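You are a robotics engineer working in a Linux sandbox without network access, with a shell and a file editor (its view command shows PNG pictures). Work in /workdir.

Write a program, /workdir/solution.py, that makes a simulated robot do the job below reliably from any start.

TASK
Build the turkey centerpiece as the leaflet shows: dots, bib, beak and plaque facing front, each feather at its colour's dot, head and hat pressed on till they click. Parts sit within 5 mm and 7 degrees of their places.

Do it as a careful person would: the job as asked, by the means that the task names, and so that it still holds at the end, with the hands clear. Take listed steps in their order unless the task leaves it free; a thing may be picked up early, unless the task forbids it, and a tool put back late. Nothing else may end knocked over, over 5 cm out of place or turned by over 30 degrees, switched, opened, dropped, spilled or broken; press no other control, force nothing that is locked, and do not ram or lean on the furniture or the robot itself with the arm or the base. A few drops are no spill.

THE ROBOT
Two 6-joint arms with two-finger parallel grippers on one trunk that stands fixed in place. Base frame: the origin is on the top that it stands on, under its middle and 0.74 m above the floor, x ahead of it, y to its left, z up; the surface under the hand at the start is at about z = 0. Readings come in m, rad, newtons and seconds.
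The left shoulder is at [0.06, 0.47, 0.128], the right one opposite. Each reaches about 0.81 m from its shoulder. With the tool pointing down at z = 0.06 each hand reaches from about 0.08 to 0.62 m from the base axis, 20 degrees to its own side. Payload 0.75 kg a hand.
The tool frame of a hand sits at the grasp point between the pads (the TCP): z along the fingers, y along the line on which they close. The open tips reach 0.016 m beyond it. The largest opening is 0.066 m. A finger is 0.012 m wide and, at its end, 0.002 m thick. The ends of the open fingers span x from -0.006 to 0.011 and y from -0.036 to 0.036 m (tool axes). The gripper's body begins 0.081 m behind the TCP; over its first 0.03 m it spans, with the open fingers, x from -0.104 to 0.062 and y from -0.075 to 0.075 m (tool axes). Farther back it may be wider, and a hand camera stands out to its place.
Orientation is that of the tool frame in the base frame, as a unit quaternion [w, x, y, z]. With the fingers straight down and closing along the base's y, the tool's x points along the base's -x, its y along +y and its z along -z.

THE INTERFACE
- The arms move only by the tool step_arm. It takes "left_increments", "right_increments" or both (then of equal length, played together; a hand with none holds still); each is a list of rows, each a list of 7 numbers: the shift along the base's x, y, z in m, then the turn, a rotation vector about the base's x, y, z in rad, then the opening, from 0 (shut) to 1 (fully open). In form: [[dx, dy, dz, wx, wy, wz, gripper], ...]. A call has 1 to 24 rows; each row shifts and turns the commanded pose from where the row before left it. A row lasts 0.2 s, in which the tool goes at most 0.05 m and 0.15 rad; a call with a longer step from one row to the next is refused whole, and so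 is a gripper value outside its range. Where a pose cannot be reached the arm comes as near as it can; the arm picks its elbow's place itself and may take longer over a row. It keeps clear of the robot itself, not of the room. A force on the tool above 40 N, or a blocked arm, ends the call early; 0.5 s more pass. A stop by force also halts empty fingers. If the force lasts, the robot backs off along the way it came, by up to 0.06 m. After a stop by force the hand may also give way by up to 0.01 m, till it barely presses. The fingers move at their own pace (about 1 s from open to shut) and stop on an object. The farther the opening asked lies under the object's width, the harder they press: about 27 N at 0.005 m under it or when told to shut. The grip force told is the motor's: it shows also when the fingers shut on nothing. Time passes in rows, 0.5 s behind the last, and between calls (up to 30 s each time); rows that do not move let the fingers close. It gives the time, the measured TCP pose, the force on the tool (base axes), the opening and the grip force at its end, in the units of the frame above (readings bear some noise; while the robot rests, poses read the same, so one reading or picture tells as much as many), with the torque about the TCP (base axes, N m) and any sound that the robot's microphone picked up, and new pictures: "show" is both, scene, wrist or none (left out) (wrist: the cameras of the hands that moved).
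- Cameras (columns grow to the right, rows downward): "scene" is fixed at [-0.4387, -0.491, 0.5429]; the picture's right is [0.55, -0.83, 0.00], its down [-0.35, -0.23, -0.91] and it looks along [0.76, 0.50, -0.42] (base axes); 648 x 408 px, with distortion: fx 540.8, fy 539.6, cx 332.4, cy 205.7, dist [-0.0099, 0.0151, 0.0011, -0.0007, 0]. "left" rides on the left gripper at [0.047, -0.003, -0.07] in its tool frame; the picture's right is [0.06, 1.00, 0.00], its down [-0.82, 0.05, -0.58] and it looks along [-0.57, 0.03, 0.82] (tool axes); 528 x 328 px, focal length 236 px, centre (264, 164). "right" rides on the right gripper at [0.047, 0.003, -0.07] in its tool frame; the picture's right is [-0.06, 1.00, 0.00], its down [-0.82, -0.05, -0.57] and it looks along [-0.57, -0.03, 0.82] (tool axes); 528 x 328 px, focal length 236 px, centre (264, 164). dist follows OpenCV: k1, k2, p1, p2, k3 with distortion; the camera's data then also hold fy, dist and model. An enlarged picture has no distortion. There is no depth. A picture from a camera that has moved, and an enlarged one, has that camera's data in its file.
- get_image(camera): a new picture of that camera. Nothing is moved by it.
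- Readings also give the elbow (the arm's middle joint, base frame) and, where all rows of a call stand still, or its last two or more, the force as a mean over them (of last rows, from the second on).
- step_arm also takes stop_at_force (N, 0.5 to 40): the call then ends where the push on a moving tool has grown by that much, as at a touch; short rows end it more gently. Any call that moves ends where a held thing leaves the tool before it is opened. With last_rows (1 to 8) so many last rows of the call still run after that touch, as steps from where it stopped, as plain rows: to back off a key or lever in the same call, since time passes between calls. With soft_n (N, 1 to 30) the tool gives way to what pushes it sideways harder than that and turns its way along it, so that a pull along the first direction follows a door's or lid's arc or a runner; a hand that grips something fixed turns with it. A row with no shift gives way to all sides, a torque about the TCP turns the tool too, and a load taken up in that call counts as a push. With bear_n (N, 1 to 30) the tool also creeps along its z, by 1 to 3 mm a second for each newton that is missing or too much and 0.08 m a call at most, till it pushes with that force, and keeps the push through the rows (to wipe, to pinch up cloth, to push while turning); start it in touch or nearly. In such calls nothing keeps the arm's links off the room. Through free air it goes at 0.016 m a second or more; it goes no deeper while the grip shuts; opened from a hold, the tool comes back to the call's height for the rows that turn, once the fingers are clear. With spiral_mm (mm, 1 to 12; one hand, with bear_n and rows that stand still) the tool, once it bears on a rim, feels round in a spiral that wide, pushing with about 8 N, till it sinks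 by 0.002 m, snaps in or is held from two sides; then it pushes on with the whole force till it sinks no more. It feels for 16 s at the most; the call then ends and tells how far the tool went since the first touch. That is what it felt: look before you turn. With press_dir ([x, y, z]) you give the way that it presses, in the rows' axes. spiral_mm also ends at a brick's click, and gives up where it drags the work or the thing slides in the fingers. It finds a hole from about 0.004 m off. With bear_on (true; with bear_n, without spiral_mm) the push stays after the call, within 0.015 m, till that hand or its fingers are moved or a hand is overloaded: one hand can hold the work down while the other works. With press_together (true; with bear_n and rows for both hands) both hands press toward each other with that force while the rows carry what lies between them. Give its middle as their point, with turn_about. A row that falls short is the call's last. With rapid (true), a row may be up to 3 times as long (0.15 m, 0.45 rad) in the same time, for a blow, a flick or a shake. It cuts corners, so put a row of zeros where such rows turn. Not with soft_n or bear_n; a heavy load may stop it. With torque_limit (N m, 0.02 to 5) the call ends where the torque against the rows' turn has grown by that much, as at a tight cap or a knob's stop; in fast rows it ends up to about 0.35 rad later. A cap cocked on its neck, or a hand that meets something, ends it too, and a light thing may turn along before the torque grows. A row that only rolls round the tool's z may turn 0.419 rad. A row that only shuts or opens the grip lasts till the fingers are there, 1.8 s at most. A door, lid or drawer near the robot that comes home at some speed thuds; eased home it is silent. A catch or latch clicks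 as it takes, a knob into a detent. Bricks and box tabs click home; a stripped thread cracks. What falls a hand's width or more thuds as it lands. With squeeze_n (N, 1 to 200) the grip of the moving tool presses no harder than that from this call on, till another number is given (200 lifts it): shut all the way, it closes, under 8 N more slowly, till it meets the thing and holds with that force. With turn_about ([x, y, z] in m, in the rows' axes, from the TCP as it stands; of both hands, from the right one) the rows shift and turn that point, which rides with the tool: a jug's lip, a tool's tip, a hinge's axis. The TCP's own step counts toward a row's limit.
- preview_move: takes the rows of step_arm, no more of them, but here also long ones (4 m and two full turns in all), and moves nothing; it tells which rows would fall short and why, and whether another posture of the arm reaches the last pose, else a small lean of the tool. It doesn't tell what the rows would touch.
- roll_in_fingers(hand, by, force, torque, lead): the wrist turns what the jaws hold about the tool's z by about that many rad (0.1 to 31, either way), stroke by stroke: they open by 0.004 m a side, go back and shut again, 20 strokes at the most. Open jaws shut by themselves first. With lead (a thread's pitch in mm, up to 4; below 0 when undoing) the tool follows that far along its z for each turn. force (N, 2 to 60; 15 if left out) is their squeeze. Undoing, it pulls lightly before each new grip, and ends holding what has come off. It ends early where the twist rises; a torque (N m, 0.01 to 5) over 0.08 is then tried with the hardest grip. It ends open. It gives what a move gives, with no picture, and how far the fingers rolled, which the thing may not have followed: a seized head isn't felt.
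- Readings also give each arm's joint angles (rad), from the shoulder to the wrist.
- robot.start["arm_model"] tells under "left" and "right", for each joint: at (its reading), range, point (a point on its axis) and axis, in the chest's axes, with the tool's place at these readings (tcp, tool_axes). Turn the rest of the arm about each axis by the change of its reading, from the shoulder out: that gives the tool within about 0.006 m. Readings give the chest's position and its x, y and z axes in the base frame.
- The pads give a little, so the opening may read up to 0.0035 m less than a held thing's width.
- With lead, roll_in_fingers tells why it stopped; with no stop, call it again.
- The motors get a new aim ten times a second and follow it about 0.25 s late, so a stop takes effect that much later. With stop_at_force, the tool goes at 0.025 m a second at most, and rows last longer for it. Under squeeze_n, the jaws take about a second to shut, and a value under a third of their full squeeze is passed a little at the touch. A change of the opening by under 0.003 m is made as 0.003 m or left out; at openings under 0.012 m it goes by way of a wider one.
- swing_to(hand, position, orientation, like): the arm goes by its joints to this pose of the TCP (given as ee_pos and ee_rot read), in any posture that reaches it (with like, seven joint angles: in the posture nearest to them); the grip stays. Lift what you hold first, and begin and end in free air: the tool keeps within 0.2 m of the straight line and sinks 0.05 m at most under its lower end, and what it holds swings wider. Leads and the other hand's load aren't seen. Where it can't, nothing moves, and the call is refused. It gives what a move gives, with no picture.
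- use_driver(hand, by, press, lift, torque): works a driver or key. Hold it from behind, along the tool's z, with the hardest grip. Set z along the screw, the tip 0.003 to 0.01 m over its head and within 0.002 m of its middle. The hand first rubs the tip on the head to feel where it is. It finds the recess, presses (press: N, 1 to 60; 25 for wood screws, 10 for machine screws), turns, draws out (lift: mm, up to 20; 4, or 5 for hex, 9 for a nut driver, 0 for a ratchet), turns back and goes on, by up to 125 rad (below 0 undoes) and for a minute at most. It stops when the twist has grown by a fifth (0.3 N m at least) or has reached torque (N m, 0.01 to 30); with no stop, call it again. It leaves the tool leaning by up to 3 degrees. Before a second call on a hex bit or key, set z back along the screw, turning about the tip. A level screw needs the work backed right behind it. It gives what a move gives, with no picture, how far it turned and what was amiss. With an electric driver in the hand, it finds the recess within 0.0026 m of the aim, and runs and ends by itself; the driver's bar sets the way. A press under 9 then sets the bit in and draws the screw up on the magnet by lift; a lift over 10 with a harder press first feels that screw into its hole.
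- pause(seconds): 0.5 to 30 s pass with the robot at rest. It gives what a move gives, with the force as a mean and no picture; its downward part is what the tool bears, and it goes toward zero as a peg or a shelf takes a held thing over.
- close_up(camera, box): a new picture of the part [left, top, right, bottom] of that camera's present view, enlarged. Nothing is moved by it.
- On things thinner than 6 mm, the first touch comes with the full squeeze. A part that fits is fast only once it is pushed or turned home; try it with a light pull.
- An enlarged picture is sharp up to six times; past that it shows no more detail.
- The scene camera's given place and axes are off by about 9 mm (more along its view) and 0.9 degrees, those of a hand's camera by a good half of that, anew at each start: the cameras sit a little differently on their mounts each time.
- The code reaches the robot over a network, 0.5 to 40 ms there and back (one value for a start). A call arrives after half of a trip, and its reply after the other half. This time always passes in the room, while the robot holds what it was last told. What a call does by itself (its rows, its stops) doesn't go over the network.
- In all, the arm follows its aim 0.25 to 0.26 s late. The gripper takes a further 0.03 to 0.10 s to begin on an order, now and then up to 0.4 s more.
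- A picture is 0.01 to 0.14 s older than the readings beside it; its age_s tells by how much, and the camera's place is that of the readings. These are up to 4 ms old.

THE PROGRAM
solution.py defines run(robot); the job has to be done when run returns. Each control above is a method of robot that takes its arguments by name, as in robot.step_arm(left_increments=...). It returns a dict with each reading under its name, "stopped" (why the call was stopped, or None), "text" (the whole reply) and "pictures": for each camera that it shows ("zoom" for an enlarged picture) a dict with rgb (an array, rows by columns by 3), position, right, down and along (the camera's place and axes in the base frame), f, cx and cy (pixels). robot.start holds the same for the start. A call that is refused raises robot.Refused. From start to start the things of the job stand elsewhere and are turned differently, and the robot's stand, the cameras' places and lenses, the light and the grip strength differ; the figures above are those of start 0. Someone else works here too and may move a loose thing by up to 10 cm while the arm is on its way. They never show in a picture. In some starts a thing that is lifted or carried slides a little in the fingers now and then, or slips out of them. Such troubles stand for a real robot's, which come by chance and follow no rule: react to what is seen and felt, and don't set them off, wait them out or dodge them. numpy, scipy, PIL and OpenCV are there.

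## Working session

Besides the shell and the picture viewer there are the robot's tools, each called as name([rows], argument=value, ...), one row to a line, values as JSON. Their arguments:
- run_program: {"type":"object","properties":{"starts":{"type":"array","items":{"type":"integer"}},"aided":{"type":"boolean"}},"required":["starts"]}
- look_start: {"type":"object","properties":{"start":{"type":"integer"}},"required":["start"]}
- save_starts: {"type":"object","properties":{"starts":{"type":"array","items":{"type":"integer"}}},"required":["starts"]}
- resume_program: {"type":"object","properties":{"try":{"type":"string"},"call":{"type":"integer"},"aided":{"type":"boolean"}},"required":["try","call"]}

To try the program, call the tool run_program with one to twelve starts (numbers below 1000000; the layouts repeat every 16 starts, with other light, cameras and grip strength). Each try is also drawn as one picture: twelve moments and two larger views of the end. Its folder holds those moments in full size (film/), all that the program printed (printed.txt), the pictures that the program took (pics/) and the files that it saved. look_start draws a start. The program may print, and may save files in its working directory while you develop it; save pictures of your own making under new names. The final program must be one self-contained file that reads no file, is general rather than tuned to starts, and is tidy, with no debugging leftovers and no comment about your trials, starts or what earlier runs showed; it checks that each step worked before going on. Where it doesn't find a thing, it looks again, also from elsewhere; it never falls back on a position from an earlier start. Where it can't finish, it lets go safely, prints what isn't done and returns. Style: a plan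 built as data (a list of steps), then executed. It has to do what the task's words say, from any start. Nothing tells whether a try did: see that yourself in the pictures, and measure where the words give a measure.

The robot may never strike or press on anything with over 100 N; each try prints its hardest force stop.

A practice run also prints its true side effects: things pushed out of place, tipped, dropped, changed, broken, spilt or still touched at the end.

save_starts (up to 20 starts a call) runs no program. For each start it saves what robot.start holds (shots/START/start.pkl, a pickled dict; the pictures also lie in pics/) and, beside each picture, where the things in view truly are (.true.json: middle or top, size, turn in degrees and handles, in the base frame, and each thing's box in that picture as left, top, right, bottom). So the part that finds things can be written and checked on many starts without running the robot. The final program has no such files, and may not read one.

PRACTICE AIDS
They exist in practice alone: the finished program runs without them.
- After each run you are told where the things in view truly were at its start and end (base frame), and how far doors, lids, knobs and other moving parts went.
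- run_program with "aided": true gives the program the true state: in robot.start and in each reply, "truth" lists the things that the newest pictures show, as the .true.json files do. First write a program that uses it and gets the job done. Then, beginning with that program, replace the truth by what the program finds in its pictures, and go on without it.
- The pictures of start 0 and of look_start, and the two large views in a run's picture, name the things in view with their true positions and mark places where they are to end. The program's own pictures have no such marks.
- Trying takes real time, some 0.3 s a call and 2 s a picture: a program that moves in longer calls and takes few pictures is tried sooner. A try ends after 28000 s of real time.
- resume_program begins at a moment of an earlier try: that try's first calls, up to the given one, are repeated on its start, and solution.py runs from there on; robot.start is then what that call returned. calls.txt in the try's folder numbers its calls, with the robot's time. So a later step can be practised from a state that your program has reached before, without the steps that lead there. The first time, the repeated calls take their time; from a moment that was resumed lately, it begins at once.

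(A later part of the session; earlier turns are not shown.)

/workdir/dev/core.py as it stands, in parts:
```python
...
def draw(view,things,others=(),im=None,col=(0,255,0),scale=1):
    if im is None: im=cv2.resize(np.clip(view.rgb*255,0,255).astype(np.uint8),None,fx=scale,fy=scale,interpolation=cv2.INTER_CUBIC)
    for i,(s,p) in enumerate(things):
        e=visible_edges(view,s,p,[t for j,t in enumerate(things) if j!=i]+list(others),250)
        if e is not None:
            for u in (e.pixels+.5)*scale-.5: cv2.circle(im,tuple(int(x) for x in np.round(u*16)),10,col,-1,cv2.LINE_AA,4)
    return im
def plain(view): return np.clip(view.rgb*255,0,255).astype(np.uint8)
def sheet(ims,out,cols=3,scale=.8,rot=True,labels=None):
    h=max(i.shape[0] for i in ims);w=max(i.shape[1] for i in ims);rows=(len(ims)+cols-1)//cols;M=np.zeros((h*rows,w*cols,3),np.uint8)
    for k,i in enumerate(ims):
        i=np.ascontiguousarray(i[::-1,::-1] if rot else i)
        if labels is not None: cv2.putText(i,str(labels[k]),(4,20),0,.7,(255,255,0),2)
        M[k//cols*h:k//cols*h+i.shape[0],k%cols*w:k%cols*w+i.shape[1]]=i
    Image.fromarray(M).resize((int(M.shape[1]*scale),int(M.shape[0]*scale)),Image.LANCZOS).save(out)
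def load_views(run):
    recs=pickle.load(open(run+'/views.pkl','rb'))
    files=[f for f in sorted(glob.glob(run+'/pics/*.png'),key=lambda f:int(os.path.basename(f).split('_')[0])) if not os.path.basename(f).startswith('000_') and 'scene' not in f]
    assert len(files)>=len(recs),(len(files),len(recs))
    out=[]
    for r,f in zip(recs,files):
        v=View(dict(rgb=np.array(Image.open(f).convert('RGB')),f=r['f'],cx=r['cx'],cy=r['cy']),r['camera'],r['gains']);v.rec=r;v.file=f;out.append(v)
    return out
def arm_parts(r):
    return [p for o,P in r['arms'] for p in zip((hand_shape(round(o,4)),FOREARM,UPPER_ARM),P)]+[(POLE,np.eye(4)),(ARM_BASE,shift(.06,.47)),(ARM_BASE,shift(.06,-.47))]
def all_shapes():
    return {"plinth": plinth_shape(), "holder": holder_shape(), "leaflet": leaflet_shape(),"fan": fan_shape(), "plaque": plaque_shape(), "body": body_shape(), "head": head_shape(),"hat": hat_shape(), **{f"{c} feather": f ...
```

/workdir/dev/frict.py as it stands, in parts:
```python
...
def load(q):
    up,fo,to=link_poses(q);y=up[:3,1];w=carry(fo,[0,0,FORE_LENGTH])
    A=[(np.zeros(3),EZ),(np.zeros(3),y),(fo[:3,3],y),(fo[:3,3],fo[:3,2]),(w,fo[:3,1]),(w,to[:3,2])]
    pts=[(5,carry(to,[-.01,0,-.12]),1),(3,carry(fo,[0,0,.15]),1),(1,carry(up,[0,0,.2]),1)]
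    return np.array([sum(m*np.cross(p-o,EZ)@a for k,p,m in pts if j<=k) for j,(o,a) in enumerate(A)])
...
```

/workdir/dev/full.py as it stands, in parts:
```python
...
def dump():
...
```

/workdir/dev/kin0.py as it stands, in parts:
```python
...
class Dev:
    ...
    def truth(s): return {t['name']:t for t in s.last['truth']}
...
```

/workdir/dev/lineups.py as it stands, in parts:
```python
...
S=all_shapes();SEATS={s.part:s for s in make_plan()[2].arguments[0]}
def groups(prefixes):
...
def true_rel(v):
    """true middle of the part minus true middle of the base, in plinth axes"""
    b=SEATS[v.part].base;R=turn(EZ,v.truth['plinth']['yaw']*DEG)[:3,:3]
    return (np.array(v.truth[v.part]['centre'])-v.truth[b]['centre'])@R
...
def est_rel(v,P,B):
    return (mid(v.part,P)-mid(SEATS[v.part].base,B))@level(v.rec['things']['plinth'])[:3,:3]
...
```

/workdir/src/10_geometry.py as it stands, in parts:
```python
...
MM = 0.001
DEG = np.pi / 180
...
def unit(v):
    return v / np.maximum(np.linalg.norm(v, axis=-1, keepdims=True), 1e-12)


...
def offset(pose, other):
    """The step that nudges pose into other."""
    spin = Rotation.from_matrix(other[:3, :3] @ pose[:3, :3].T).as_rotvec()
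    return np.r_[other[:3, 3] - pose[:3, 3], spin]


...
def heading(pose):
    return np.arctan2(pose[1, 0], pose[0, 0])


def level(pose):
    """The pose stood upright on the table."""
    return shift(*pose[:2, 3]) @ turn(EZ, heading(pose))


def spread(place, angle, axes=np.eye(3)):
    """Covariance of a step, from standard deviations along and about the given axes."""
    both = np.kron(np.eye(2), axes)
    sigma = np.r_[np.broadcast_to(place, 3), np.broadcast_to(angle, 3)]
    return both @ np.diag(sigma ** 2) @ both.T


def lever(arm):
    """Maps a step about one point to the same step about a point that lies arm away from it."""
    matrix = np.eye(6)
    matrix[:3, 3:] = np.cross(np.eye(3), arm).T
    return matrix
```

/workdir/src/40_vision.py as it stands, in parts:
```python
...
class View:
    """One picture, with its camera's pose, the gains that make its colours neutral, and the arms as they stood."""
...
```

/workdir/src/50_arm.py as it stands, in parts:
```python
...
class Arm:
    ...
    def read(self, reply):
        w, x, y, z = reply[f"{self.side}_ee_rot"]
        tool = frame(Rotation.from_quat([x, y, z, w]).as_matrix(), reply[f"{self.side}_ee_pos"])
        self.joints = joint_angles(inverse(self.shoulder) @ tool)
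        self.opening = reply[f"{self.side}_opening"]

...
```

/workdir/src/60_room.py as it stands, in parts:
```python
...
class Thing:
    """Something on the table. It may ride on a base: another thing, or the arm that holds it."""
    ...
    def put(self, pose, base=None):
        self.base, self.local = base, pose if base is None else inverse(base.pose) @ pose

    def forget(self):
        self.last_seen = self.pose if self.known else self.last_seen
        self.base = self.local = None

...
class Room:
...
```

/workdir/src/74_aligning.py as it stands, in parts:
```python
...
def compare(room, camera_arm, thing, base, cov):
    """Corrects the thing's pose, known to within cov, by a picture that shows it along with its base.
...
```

```bash
cd /workdir && cat dev/lineups.py dev/core.py dev/show.py dev/offline.py; ls runs | tail -30
```

```text
# line-up data: groups of views of a held part over its base, with the truth
exec(open('/workdir/dev/core.py').read())
S=all_shapes();SEATS={s.part:s for s in make_plan()[2].arguments[0]}
def groups(prefixes):
    for run in sorted(d for p in prefixes for d in glob.glob('/workdir/runs/'+p+'*')):
        log=pickle.load(open(run+'/log.pkl','rb'))[0];M=pickle.load(open(run+'/moves.pkl','rb'))
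        bad=next((i for i,(n,a,r) in enumerate(log,1) if i>10 and any('reach' in k for k in r)),9999)
        cur=[]
        for v in load_views(run):
            r=v.rec;F=r['fits'];v.run=os.path.basename(run)
            if r['call']>=bad: break
            held={m['side']:m['held'] for m in M if m['call']<=r['call']}
            part=next((n for n in reversed([f[0] for f in F]) if n in SEATS and SEATS[n].base==F[0][0]),None) if F else None
            if part is None and cur and F and F[0][0]==SEATS[cur[0].part].base and len(F)==1 and F[0][5]<.35 and len(cur)<3: part=cur[0].part
            side=part and next((s for s,k in held.items() if k==part.split()[-1]),None)
            if part and side:
                v.part,v.holder=part,side;cur.append(v)
                v.truth={NAMES.get(t['name'],t['name']):t for n,a,q in log[max(0,r['call']-12):r['call']] for t in q.get('truth') or []}
                v.arms=arm_parts(r)[:6]
                if side==r['side']:
                    if len(cur)==3: yield cur
                    cur=[]
            else: cur=[]
def true_rel(v):
    """true middle of the part minus true middle of the base, in plinth axes"""
    b=SEATS[v.part].base;R=turn(EZ,v.truth['plinth']['yaw']*DEG)[:3,:3]
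    return (np.array(v.truth[v.part]['centre'])-v.truth[b]['centre'])@R
def mid(n,P): return carry(P,S[n].centre if n!='head' else np.array([0,-5,21.2])*MM)
def est_rel(v,P,B):
    return (mid(v.part,P)-mid(SEATS[v.part].base,B))@level(v.rec['things']['plinth'])[:3,:3]
if __name__=='__main__':
    out={}
    for g in groups(sys.argv[1:]):
        v=g[0];b=SEATS[v.part].base;T=v.rec['things'];last=g[-1]
        V=pickle.load(open('/workdir/runs/%s/views.pkl'%v.run,'rb'))
        e0=(est_rel(v,T[v.part],T[b])-true_rel(v))/MM
        T=last.rec['things'];e2=(est_rel(last,T[v.part],T[b])-true_rel(last))/MM
        out.setdefault(v.part.split()[-1],[]).append((v.run,v.rec['call'],e0,e2))
    for k,l in out.items():
        a=np.array([x[2] for x in l]);c=np.array([x[3] for x in l])
        print(k,len(l),'prior mean',a.mean(0),'sd',a.std(0),'| after two views mean',c.mean(0),'sd',c.std(0))
        for x in l:
            if np.linalg.norm(x[3]-np.median(c,0))>2.5: print('    ',*x)
# dev: loads the sources and offers drawing + data helpers
import sys,glob,pickle,json,os,time
for f in sorted(glob.glob('/workdir/src/*.py')): exec(compile(open(f).read(),f,'exec'))
from PIL import Image
np.set_printoptions(precision=2,suppress=True,linewidth=200)
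NAMES = {'turkey plinth':'plinth','tail fan':'fan','turkey body':'body','turkey head':'head','pilgrim hat':'hat','thanks plaque':'plaque','feather holder':'holder','turkey leaflet':'leaflet'}
def draw(view,things,others=(),im=None,col=(0,255,0),scale=1):
    if im is None: im=cv2.resize(np.clip(view.rgb*255,0,255).astype(np.uint8),None,fx=scale,fy=scale,interpolation=cv2.INTER_CUBIC)
    for i,(s,p) in enumerate(things):
        e=visible_edges(view,s,p,[t for j,t in enumerate(things) if j!=i]+list(others),250)
        if e is not None:
            for u in (e.pixels+.5)*scale-.5: cv2.circle(im,tuple(int(x) for x in np.round(u*16)),10,col,-1,cv2.LINE_AA,4)
    return im
def plain(view): return np.clip(view.rgb*255,0,255).astype(np.uint8)
def sheet(ims,out,cols=3,scale=.8,rot=True,labels=None):
    h=max(i.shape[0] for i in ims);w=max(i.shape[1] for i in ims);rows=(len(ims)+cols-1)//cols;M=np.zeros((h*rows,w*cols,3),np.uint8)
    for k,i in enumerate(ims):
        i=np.ascontiguousarray(i[::-1,::-1] if rot else i)
        if labels is not None: cv2.putText(i,str(labels[k]),(4,20),0,.7,(255,255,0),2)
        M[k//cols*h:k//cols*h+i.shape[0],k%cols*w:k%cols*w+i.shape[1]]=i
    Image.fromarray(M).resize((int(M.shape[1]*scale),int(M.shape[0]*scale)),Image.LANCZOS).save(out)
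def load_views(run):
    recs=pickle.load(open(run+'/views.pkl','rb'))
    files=[f for f in sorted(glob.glob(run+'/pics/*.png'),key=lambda f:int(os.path.basename(f).split('_')[0])) if not os.path.basename(f).startswith('000_') and 'scene' not in f]
    assert len(files)>=len(recs),(len(files),len(recs))
    out=[]
    for r,f in zip(recs,files):
        v=View(dict(rgb=np.array(Image.open(f).convert('RGB')),f=r['f'],cx=r['cx'],cy=r['cy']),r['camera'],r['gains']);v.rec=r;v.file=f;out.append(v)
    return out
def arm_parts(r):
    return [p for o,P in r['arms'] for p in zip((hand_shape(round(o,4)),FOREARM,UPPER_ARM),P)]+[(POLE,np.eye(4)),(ARM_BASE,shift(.06,.47)),(ARM_BASE,shift(.06,-.47))]
def all_shapes():
    return {"plinth": plinth_shape(), "holder": holder_shape(), "leaflet": leaflet_shape(),"fan": fan_shape(), "plaque": plaque_shape(), "body": body_shape(), "head": head_shape(),"hat": hat_shape(), **{f"{c} feather": feather_shape(c) for c in COLOURS}}
# show.py RUN calls [scale]: pictures with the prior (red) and fitted (green) edges
exec(open('/workdir/dev/core.py').read())
S=all_shapes();ims=[];lab=[]
for run,calls in zip(sys.argv[1::2],sys.argv[2::2]):
  V={v.rec['call']:v for v in load_views(run if '/' in run else 'runs/'+run)}
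  for c in calls.split(','):
    raw=c.endswith('r');v=V[int(c.rstrip('r'))];im=plain(v);im=np.clip(im*(140/max(np.percentile(im,80),60)),0,255).astype(np.uint8)
    for n,p,cov,fp,fc,sup,cnt in ([] if raw else v.rec['fits'][-3:]):
        oth=arm_parts(v.rec)+[(S[m],P) for m,P in v.rec['things'].items() if m!=n]
        im=draw(v,[(S[n],fp)],oth,im)
    ims.append(im);lab.append('%s %s '%(c,v.rec['side'][0])+' '.join('%.2f'%f[5] for f in v.rec['fits'][-3:]))
sheet(ims,'/workdir/pics/a.png',cols=3,scale=1,labels=lab)
exec(open('/workdir/dev/core.py').read())
class R0:
    def __init__(s,n): s.start=pickle.load(open(f'/workdir/shots/{n}/start.pkl','rb'))
def layout(n):
    room=Room(R0(n));T={}
    for f in glob.glob(f'/workdir/shots/{n}/pics/*.true.json'):
        for t in json.load(open(f))['things']: T[NAMES.get(t['name'],t['name'])]=t
    for k,t in T.items():
        if k in room.things:
            P=shift(*t['centre'][:2],t['foot_top_z'][0])@turn(EZ,t['yaw']*DEG)
            room.things[k].put(P@shift(y=5*MM) if k=='head' else P)

    return room
JOBS=[('fan','plinth',shift(0,56*MM,18*MM),14*MM,1)]+[(c+' feather','fan',fan_spoke(c)@shift(z=46*MM),20*MM,2) for c in 'yellow green orange red purple teal pink'.split()]+[('body','plinth',shift(0,-2*MM,20*MM),12*MM,1),('head','body',shift(z=84*MM),7*MM,1),('hat','head',shift(z=35.7*MM),7*MM,24),('plaque','plinth',shift(0,-60*MM,20*MM),12*MM,1)]
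017_start8
018_start0
018_start14
018_start5
018_start8
019_start0
019_start14
019_start5
019_start7
019_start8
020_start0
020_start1
020_start2
020_start3
020_start4
020_start5
020_start6
020_start7
021_start0
021_start1
021_start2
021_start3
021_start4
021_start5
022_start0
022_start1
022_start13
022_start2
022_start6
022_start9
```

```bash
cd /workdir && cat > dev/replay.py <<'EOF'
# replay.py PREFIXES: re-runs the line-up measurements on logged views and compares with the truth
exec(open('/workdir/dev/lineups.py').read().split("if __name__")[0])
import hashlib
def cached_groups(prefixes):
    out=[]
    for p in prefixes:
        f='/tmp/groups_%s.pkl'%p
        if not os.path.exists(f):
            G=[[dict(file=v.file,rec=v.rec,run=v.run,part=v.part,holder=v.holder,truth=v.truth) for v in g] for g in groups([p])]
            pickle.dump(G,open(f,'wb'))
        out+=pickle.load(open(f,'rb'))
    return out
def revive(d):
    r=d['rec'];v=View(dict(rgb=np.array(Image.open(d['file']).convert('RGB')),f=r['f'],cx=r['cx'],cy=r['cy']),r['camera'],r['gains'])
    v.__dict__.update(d);v.arms=arm_parts(r)[:6];return v
class FakeArm:
    pose=np.eye(4)
class FakeRoom(Room):
    def __init__(s): s.things={n:Thing(n,sh) for n,sh in S.items()};s.arm=FakeArm();s.log=[]
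    def show(s,v,part):
        s.view=v;s.arm.pose=v.rec['arms'][v.holder=='right'][1][0]
        for n,t in s.things.items():
            if n!=part: t.put(v.rec['things'][n]) if n in v.rec['things'] else t.forget()
    def look(s,*a,**k): return s.view
    def scenery(s,without=()): return arm_parts(s.view.rec)+[(t.shape,t.pose) for t in s.things.values() if t.known and t not in without]
    def sight(s,view,thing,cov,pose=None,**k):
        f=Room.sight(s,view,thing,cov,pose,**k);s.log.append((thing.name,f));return f
def replay(g,verbose=False):
    g=[revive(d) for d in g];v=g[0];room=FakeRoom();room.show(v,v.part);part,base=room.things[v.part],room.things[SEATS[v.part].base]
    part.put(v.rec['things'][v.part],room.arm)
    to_part=lever(part.pose[:3,3]-room.arm.pose[:3,3])
    cov=spread(3*MM,(5 if SEATS[v.part].clicks else 2)*DEG)+to_part@spread(0,[0,2*DEG,0],room.arm.pose[:3,:3])@to_part.T
    R=level(v.rec['things']['plinth'])[:3,:3];errs=[];sups=[]
    for v in g:
        room.show(v,v.part);room.log=[];c=compare(room,None,part,base,cov);cov=cov if c is None else c
        e=(est_rel(v,part.pose,base.pose)-true_rel(v))/MM
        yaw=(np.degrees(heading(part.pose)-heading(v.rec['things']['plinth']))-v.truth[v.part]['yaw']+v.truth['plinth']['yaw']+90)%180-90
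        L=lever(part.middle-part.pose[:3,3]);sd=np.sqrt(np.diag(R.T@(L@cov@L.T)[:3,:3]@R))/MM
        tilt=np.degrees(np.arccos(min(1,part.pose[2,2])))-v.truth[v.part]['tilt']
        errs.append(np.r_[e,yaw,tilt]);sups.append('/'.join('%.2f'%f.support for n,f in room.log))
        if verbose: print('  ',v.rec['call'],v.rec['side'][0],'look',(-unit(part.middle-v.camera[:3,3])@R).round(1),sups[-1],'err',errs[-1].round(1),'sd',sd.round(1),'%.1f'%np.degrees(np.sqrt(cov[5,5])))
    return errs[-1],sd,sups
def job(g): return replay(g)
if __name__=='__main__':
    from multiprocessing import Pool
    kinds=os.environ.get('K','fan feather body head hat plaque').split()
    G=[g for g in cached_groups(sys.argv[1:]) if g[0]['part'].split()[-1] in kinds]
    if os.environ.get('V'):
        for g in G: print(g[0]['run'],g[0]['part']);replay(g,True)
        sys.exit()
    with Pool(2) as p: res=p.map(job,G)
    for k in kinds:
        l=[(g[0]['run'],g[0]['rec']['call'],*r) for g,r in zip(G,res) if g[0]['part'].split()[-1]==k]
        if not l: continue
        a=np.array([x[2] for x in l]);m=np.median(a,0)
        print(k,len(l),'median',m.round(1),'sd',a.std(0).round(2),'claimed',np.array([x[3] for x in l]).mean(0).round(2))
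        for x in l:
            if np.linalg.norm((x[2]-m)[:3])>2 or k!='hat' and abs(x[2][3])>4: print('    ',x[0],x[1],x[2].round(1),*x[4])
EOF
time python3 dev/replay.py 021 022
```

```text
fan 12 median [ 0.  -0.2  0.5 -0.1 -0.1] sd [0.59 0.48 0.36 0.2  0.32] claimed [0.27 0.21 0.23]
feather 68 median [-0.3 -0.4  0.6  0.6 -0.3] sd [0.53 0.68 0.55 1.29 0.51] claimed [0.36 0.39 0.33]
     021_start5 347 [-1.  -0.1  0.6  5.3 -0.8] 0.58/0.89 0.54/0.87 1.00/0.57/0.59
body 14 median [-0.1 -0.2  1.5  0.3 -0.1] sd [0.45 0.49 0.28 0.44 0.26] claimed [0.22 0.2  0.19]
head 13 median [ 0.3  0.1  0.4 -0.1  0.5] sd [1.49 0.63 0.65 5.97 0.74] claimed [0.27 0.2  0.2 ]
     021_start3 605 [ 1.2 -0.1  0.7  9.9 -0.8] 0.60/0.71 0.88/0.87 0.00
     022_start0 544 [ 1.9 -0.8  0.4 13.8  0.5] 0.87/0.86 0.89/0.95 0.00
     022_start0 556 [ 1.9  0.6  0.9 14.5 -0.4] 0.86/0.96 0.84/0.83 1.00/0.67/0.68
     022_start2 471 [ 2.7  0.4  1.3 -0.1  0.5] 0.77/0.80 0.60/0.73 0.86/0.82
     022_start2 486 [ 3.   0.4  0.4  0.1 -0.5] 0.61/0.82 0.78/0.73 0.87/0.82
     022_start6 513 [ 3.8 -1.6  2.  -5.9  1.2] 0.60/0.36/0.36 0.82/0.84 0.76/0.79
hat 7 median [  0.4   0.1   0.1 -10.9   0.6] sd [ 0.58  0.6   0.46 61.85  0.79] claimed [0.47 0.27 0.21]
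plaque 13 median [ 2.  -0.1  1.6 -0.1 -0.8] sd [2.08 0.47 0.89 0.37 0.7 ] claimed [0.33 0.16 0.3 ]
     021_start3 702 [-0.9 -0.1  1.  -0.6 -1.2] 0.59/0.86 0.75/0.82 0.61/0.75
     022_start1 697 [ 5.1 -0.1  2.6 -0.1 -0.5] 0.65/0.86 0.76/0.85 0.85/0.78
     022_start1 711 [ 4.6  0.2  2.1 -0.1 -0.8] 0.78/0.89 0.89/0.94 0.81/0.81
     022_start1 755 [ 4.2 -0.1  2.7  0.3 -1.4] 0.71/0.94 0.77/0.87 0.81/0.77
     022_start1 787 [ 6.4  1.4  3.7 -0.2 -2.1] 0.70/0.95 0.72/0.81 0.70/0.83
     022_start13 596 [-0.3 -0.2  2.8 -0.1 -0.9] 0.51/0.84 0.77/0.78 0.69/0.70/0.80
real	1m6.729s
user	1m56.500s
sys	0m0.677s
```

```bash
cd /workdir && K="plaque" V=1 python3 dev/replay.py 021 022 | cut -c1-130; K="head" V=1 python3 dev/replay.py 021 022 | cut -c1-130
```

```text
021_start3 plaque
   702 l look [0.7 0.5 0.5] 0.59/0.86 err [-1.2 -0.5  0.3 -0.9 -1.1] sd [1.2 0.9 1. ] 0.4
   706 l look [0.7 0.2 0.7] 0.75/0.82 err [-1.1  0.   1.  -0.7 -1.3] sd [0.5 0.3 0.5] 0.2
   707 r look [-0.2 -0.3  0.9] 0.61/0.75 err [-0.9 -0.1  1.  -0.6 -1.2] sd [0.4 0.2 0.4] 0.2
021_start4 plaque
   616 l look [0.8 0.4 0.5] 0.72/0.91 err [-1.  -1.3 -0.8 -0.7 -1.3] sd [1.3 0.7 1. ] 0.4
   620 l look [ 0.7 -0.1  0.7] 0.76/0.84 err [ 0.8  0.1  0.9 -0.3 -0.7] sd [0.4 0.2 0.4] 0.2
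   621 r look [-0.2 -0.3  0.9] 0.57/0.80 err [ 0.7 -0.1  0.8 -0.2 -0.6] sd [0.3 0.2 0.3] 0.1
021_start5 plaque
   577 l look [0.8 0.4 0.5] 0.49/0.85 err [-0.8 -0.3  1.1 -0.8 -1.3] sd [1.4 0.9 1.1] 0.4
   581 l look [ 0.7 -0.2  0.7] 0.75/0.81 err [ 1.7  0.5  1.4 -0.2 -0.9] sd [0.5 0.3 0.4] 0.2
   582 r look [-0.3 -0.3  0.9] 0.80/0.74 err [ 1.1  0.3  0.9 -0.4 -0.8] sd [0.3 0.2 0.3] 0.2
021_start5 plaque
   594 l look [ 0.7 -0.2  0.7] 0.72/0.89 err [ 4.4 -2.   6.6 -0.8  0.6] sd [1.  0.4 1.1] 0.2
   598 l look [0.8 0.4 0.5] 0.62/0.85 err [ 1.3 -0.   1.1 -0.1 -0.1] sd [0.4 0.2 0.4] 0.2
   599 r look [-0.3 -0.3  0.9] 0.80/0.74 err [ 2.  -0.1  1.6 -0.1  0.1] sd [0.3 0.1 0.3] 0.1
022_start0 plaque
   951 l look [0.7 0.4 0.5] 0.73/0.84 err [-2.1 -2.4 -0.7 -0.8 -1.7] sd [1.3 0.8 1. ] 0.4
   955 l look [ 0.7 -0.1  0.7] 0.84/0.89 err [ 2.7 -0.8  2.5 -0.3 -0. ] sd [0.4 0.2 0.4] 0.2
   956 r look [-0.8 -0.2  0.6] 0.87/0.95 err [ 1.3 -0.8  1.3 -0.4  0.1] sd [0.2 0.2 0.2] 0.1
022_start1 plaque
   697 l look [0.4 0.6 0.7] 0.65/0.86 err [ 4.8 -1.9 -1.6 -1.  -1.3] sd [0.8 1.2 1.5] 0.6
   701 l look [0.8 0.2 0.5] 0.76/0.85 err [ 5.8  0.5  3.6 -0.1 -1.1] sd [0.5 0.3 0.5] 0.2
   702 r look [-0.2 -0.3  0.9] 0.85/0.78 err [ 5.1 -0.1  2.6 -0.1 -0.5] sd [0.3 0.1 0.3] 0.2
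022_start1 plaque
   711 l look [0.8 0.2 0.5] 0.78/0.89 err [ 1.9 -0.8  1.   0.1 -1.3] sd [1.5 0.4 1.1] 0.3
   715 l look [0.5 0.6 0.7] 0.89/0.94 err [ 5.5  0.6  3.  -0.  -1.4] sd [0.6 0.3 0.5] 0.2
   716 r look [-0.2 -0.4  0.9] 0.81/0.81 err [ 4.6  0.2  2.1 -0.1 -0.8] sd [0.3 0.1 0.3] 0.2
022_start1 plaque
   755 l look [0.4 0.6 0.7] 0.71/0.94 err [ 4.1 -1.6 -0.9 -0.3 -2.2] sd [0.8 1.1 1.4] 0.5
   759 l look [0.8 0.2 0.5] 0.77/0.87 err [ 4.6  0.2  3.2  0.3 -1.7] sd [0.5 0.3 0.5] 0.2
   760 r look [-0.4 -0.3  0.9] 0.81/0.77 err [ 4.2 -0.1  2.7  0.3 -1.4] sd [0.3 0.1 0.3] 0.2
022_start1 plaque
   769 l look [0.8 0.2 0.5] 0.76/0.81 err [ 2.9  0.5  3.2  0.4 -1.5] sd [1.6 0.4 1.1] 0.3
   773 l look [0.5 0.6 0.7] 0.70/0.79 err [ 1.8 -0.6  1.9  0.4 -1.9] sd [0.6 0.3 0.6] 0.2
   774 r look [-0.3 -0.3  0.9] 0.78/0.86 err [ 2.3 -0.1  2.8  0.4 -2.3] sd [0.4 0.1 0.3] 0.1
022_start1 plaque
   787 l look [0.5 0.6 0.7] 0.70/0.95 err [ 6.3 -0.8 -0.1 -0.9 -2.5] sd [0.8 1.1 1.4] 0.5
   790 l look [0.8 0.2 0.5] 0.72/0.81 err [ 6.9  1.7  4.2 -0.2 -2. ] sd [0.5 0.3 0.5] 0.2
   791 r look [-0.4 -0.4  0.8] 0.70/0.83 err [ 6.4  1.4  3.7 -0.2 -2.1] sd [0.3 0.1 0.3] 0.2
022_start13 plaque
   596 l look [0.6 0.5 0.7] 0.51/0.84 err [ 0.6  2.   5.1 -0.8 -2.2] sd [0.9 1.  1.5] 0.5
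   599 l look [0.9 0.1 0.5] 0.77/0.78 err [-0.5 -0.1  2.7 -0.3 -1. ] sd [0.5 0.2 0.6] 0.2
   600 r look [-0.1 -0.3  1. ] 0.69/0.70/0.80 err [-0.3 -0.2  2.8 -0.1 -0.9] sd [0.4 0.2 0.4] 0.1
022_start13 plaque
   613 l look [0.8 0.  0.5] 0.80/0.82 err [ 0.3  0.1 -0.3  0.8 -0.2] sd [1.6 0.2 1.1] 0.2
   616 l look [0.5 0.5 0.7] 0.65/0.81 err [ 1.8 -0.   1.   0.8 -1.6] sd [0.4 0.2 0.4] 0.2
   617 r look [-0.1 -0.3  0.9] 0.63/0.86 err [ 2.2  0.1  1.4  0.8 -1.6] sd [0.3 0.1 0.3] 0.1
022_start2 plaque
   582 l look [0.6 0.4 0.7] 0.68/0.86 err [ 0.2 -0.6  0.9 -0.8 -1.9] sd [1.  0.9 1.4] 0.3
   585 l look [ 0.9 -0.   0.5] 0.79/0.92 err [ 1.7  0.1  1.1 -0.4 -0.4] sd [0.4 0.2 0.4] 0.2
   586 r look [-0.2 -0.3  0.9] 0.75/0.90 err [ 1.6  0.1  1.  -0.3 -0.5] sd [0.4 0.1 0.3] 0.1
021_start3 head
   605 l look [0.7 0.5 0.5] 0.60/0.71 err [ 1.5  0.9  0.3 10.2 -0.7] sd [1.2 0.8 0.8] 2.5
   609 l look [-0.8  0.4  0.5] 0.88/0.87 err [ 1.6  0.8  0.7  9.9 -0.8] sd [0.3 0.2 0.2] 1.5
   610 r look [0.1 0.2 1. ] 0.00 err [ 1.2 -0.1  0.7  9.9 -0.8] sd [0.3 0.2 0.2] 1.5
021_start4 head
   498 l look [0.8 0.4 0.5] 0.83/0.90 err [ 1.2  0.9  1.4 -0.4  0.3] sd [1.  0.6 0.8] 2.5
   503 l look [-0.7  0.5  0.5] 0.79/0.74 err [ 0.3  0.1 -0.4  0.2 -0.9] sd [0.3 0.2 0.2] 1.7
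   504 r look [0.1 0.2 1. ] 0.00 err [ 0.3  0.1 -0.4  0.2 -0.9] sd [0.3 0.2 0.2] 1.7
021_start5 head
   478 l look [0.8 0.4 0.5] 0.75/0.78 err [ 0.8  0.5  1.1 -0.8  1.5] sd [1.1 0.6 0.8] 2.6
   481 l look [-0.4  0.6  0.7] 0.85/0.82 err [ 0.2  0.3 -0.1 -0.9  1.6] sd [0.3 0.2 0.2] 1.6
   482 r look [0.  0.2 1. ] 0.00 err [ 0.2  0.3 -0.1 -0.9  1.6] sd [0.3 0.2 0.2] 1.6
022_start0 head
   544 l look [0.7 0.4 0.5] 0.87/0.86 err [ 2.7 -0.   1.2 13.8  1.6] sd [1.  0.6 0.8] 2.8
   547 l look [-0.7  0.5  0.5] 0.89/0.95 err [ 1.9 -0.8  0.4 13.8  0.5] sd [0.3 0.2 0.2] 1.6
   548 r look [0.1 0.2 1. ] 0.00 err [ 1.9 -0.8  0.4 13.8  0.5] sd [0.3 0.2 0.2] 1.6
022_start0 head
   556 l look [-0.7  0.5  0.5] 0.86/0.96 err [ 1.3  1.7  1.6 14.3 -0.6] sd [1.4 0.8 1.1] 2.1
   561 l look [0.7 0.4 0.5] 0.84/0.83 err [ 1.9  0.6  0.9 14.4 -0.5] sd [0.3 0.2 0.2] 1.5
   562 r look [0.  0.2 1. ] 1.00/0.67/0.68 err [ 1.9  0.6  0.9 14.5 -0.4] sd [0.2 0.2 0.2] 0.9
022_start1 head
   575 l look [0.8 0.2 0.5] 0.78/0.85 err [1.4 0.1 1.5 1.  1.4] sd [1.1 0.3 0.8] 2.2
   580 l look [-0.6  0.4  0.7] 0.82/0.83 err [-0.1 -0.3 -0.   1.3  0.5] sd [0.2 0.2 0.2] 1.4
   581 r look [0.1 0.  1. ] 0.00 err [-0.1 -0.3 -0.   1.3  0.5] sd [0.2 0.2 0.2] 1.4
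022_start1 head
   594 l look [-0.6  0.4  0.7] 0.79/0.78 err [-1.8  0.6  3.7 -0.5  0.8] sd [1.  0.6 1.1] 2.3
   599 l look [0.8 0.2 0.5] 0.82/0.80 err [-1.4 -0.7 -0.1 -0.3  0.4] sd [0.3 0.2 0.2] 1.4
   600 r look [0.1 0.1 1. ] 0.00 err [-0.9  0.2 -0.1 -0.3  0.4] sd [0.3 0.2 0.2] 1.4
022_start13 head
   476 l look [0.9 0.  0.5] 0.80/0.87 err [ 2.2 -0.6  0.7 -0.7  0.7] sd [1.5 0.2 1. ] 0.5
   479 l look [-0.7  0.5  0.5] 0.69/0.76 err [ 0.3 -1.  -0.  -0.7  1.2] sd [0.3 0.2 0.2] 0.5
   480 r look [ 0.1 -0.5  0.8] 0.84/0.80 err [ 0.3 -1.   0.1 -0.3  0.9] sd [0.2 0.2 0.2] 0.3
022_start13 head
   489 l look [-0.7  0.5  0.5] 0.75/0.66/0.68 err [-1.  -0.8 -0.7 -1.1  1.3] sd [1.4 1.1 1.3] 3.4
   493 l look [0.8 0.  0.6] 0.74/0.82 err [-0.9 -0.4 -0.1 -1.7  0.6] sd [0.3 0.2 0.2] 0.6
   494 r look [ 0.2 -0.5  0.9] 0.81/0.77 err [-0.9 -0.4  0.  -0.8  0.7] sd [0.2 0.2 0.2] 0.3
022_start2 head
   471 l look [ 0.9 -0.   0.5] 0.77/0.80 err [ 2.3 -0.2  1.4 -0.4  0.7] sd [1.6 0.3 1.1] 0.6
   477 l look [-0.6  0.6  0.5] 0.60/0.73 err [ 3.2  0.3  1.6 -0.8  0.8] sd [0.3 0.2 0.2] 0.5
   478 r look [ 0.  -0.4  0.9] 0.86/0.82 err [ 2.7  0.4  1.3 -0.1  0.5] sd [0.3 0.2 0.2] 0.3
022_start2 head
   486 l look [-0.6  0.6  0.5] 0.61/0.82 err [ 2.9  1.3  1.5 -0.3  0.1] sd [1.5 1.7 1.5] 3.4
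   492 l look [ 0.8 -0.   0.6] 0.78/0.73 err [ 3.6  0.5  0.7 -1.  -0.6] sd [0.3 0.3 0.2] 0.5
   493 r look [ 0.  -0.4  0.9] 0.87/0.82 err [ 3.   0.4  0.4  0.1 -0.5] sd [0.2 0.2 0.2] 0.3
022_start6 head
   513 l look [0.4 0.6 0.7] 0.60/0.36/0.36 err [ 1.7 10.1  1.6 28.5  5. ] sd [0.8 1.3 1.4] 1.6
   515 l look [0.9 0.  0.5] 0.82/0.84 err [  4.4  -1.4   2.6 -17.    4.6] sd [0.4 0.2 0.3] 0.6
   516 r look [-0.1 -0.5  0.9] 0.76/0.79 err [ 3.8 -1.6  2.  -5.9  1.2] sd [0.2 0.2 0.2] 0.3
022_start6 head
   525 l look [0.8 0.  0.5] 0.82/0.79 err [ 3.   0.1  3.2 -0.8 -0.5] sd [1.4 0.2 1. ] 0.5
   527 l look [0.4 0.6 0.7] 0.30 err [ 2.8  0.1  3.2 -0.8 -0.4] sd [1.4 0.2 1. ] 0.5
   528 r look [ 0.  -0.5  0.9] 0.82/0.81 err [-0.5  0.1  0.9 -0.1 -0. ] sd [0.5 0.2 0.3] 0.3
```

```bash
cd /workdir && python3 dev/show.py 022_start1 697,701,702 022_start2 471,477,478 022_start0 544,547,548 && echo ok
```

```text
ok
```

View /workdir/pics/a.png

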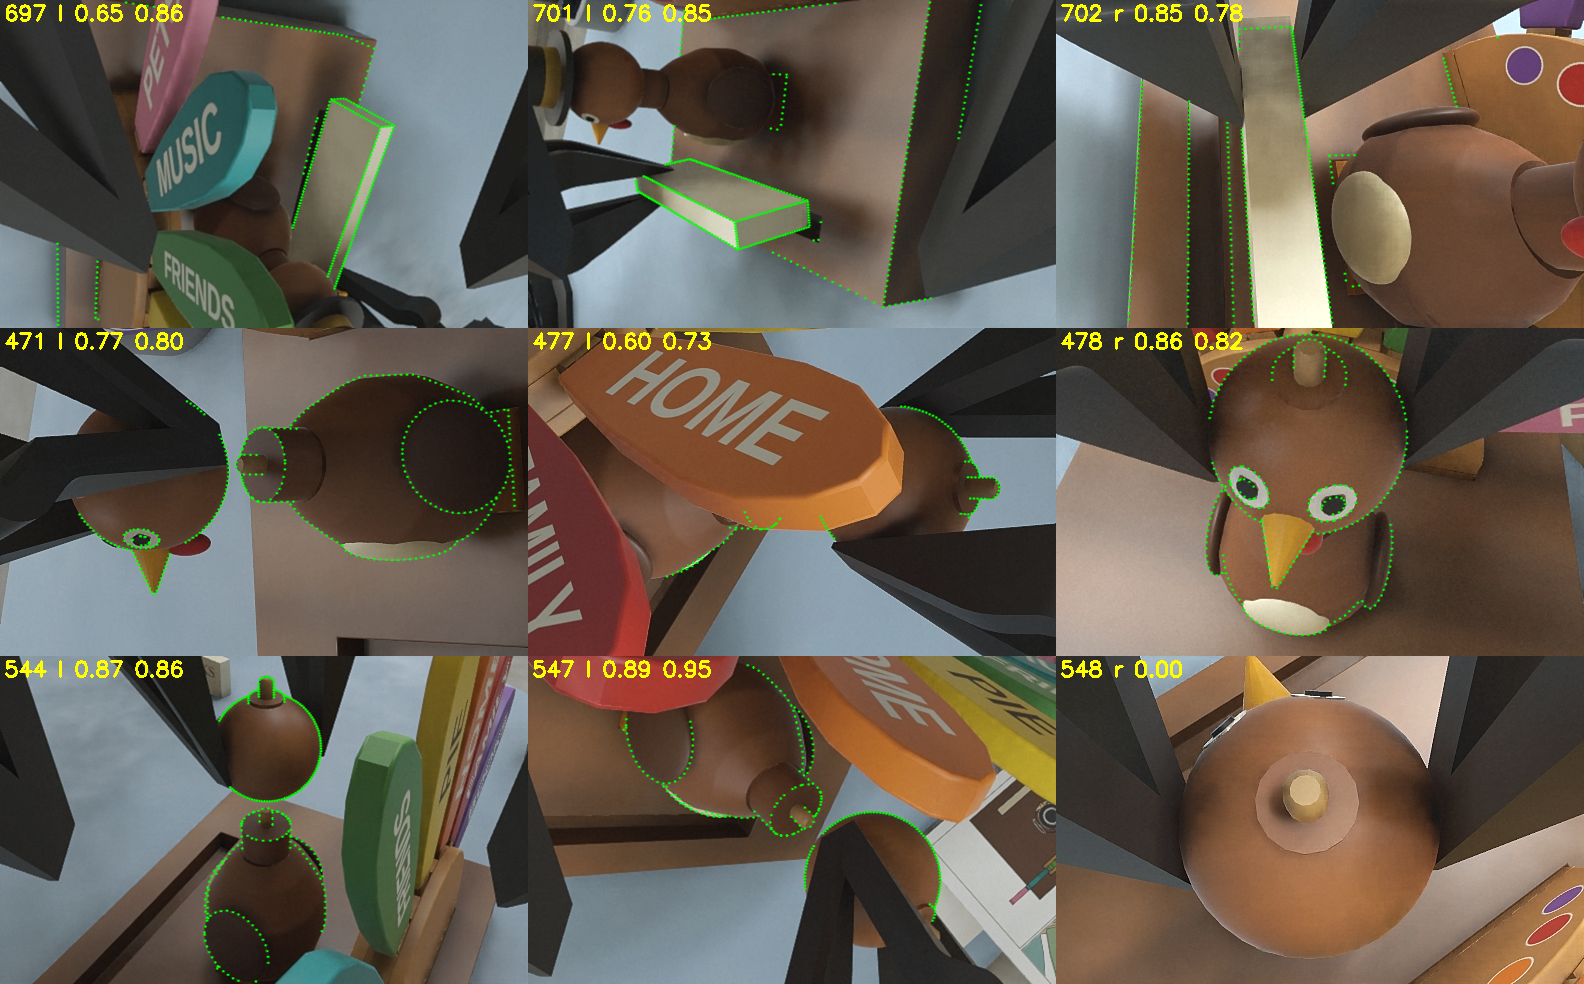

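```bash
cd /workdir && cat > /tmp/v.py <<'EOF'
exec(open('/workdir/dev/core.py').read())
S=all_shapes()
V={v.rec['call']:v for v in load_views('runs/022_start1')}
ims=[]
for c in (697,701):
    v=V[c];im=plain(v);im=np.clip(im*(170/max(np.percentile(im,80),60)),0,255).astype(np.uint8);im=cv2.resize(im,None,fx=1.6,fy=1.6,interpolation=cv2.INTER_CUBIC)
    ims.append(im.copy())
    for n,p,cov,fp,fc,sup,cnt in v.rec['fits']:
        oth=arm_parts(v.rec)+[(S[m],P) for m,P in v.rec['things'].items() if m!=n]
        im=draw(v,[(S[n],p)],oth,im,(255,0,0),1.6);im=draw(v,[(S[n],fp)],oth,im,scale=1.6)
        e=offset(p,fp);R=p[:3,:3];print(c,n,sup,e[:3]@R/MM,e[3:]@R/DEG,np.sqrt(np.diag(R.T@fc[:3,:3]@R))/MM)
    ims.append(im)
sheet(ims,'pics/a.png',cols=2,scale=1)
EOF
python3 /tmp/v.py
```

```text
697 plinth 0.650273588204485 [-4.79 -0.02  1.95] [-0.21  0.31  0.31] [0.13 0.35 0.95]
697 plaque 0.8627277221627008 [ 4.84 -3.07 -0.65] [-1.82 -0.34 -0.87] [0.46 1.22 0.83]
701 plinth 0.7644554495529312 [-0.19 -0.09  0.51] [ 0.05 -0.25  0.23] [0.36 0.15 0.29]
701 plaque 0.851614891179317 [-3.63  1.96  1.89] [0.1  0.09 1.11] [0.93 0.31 0.45]
```

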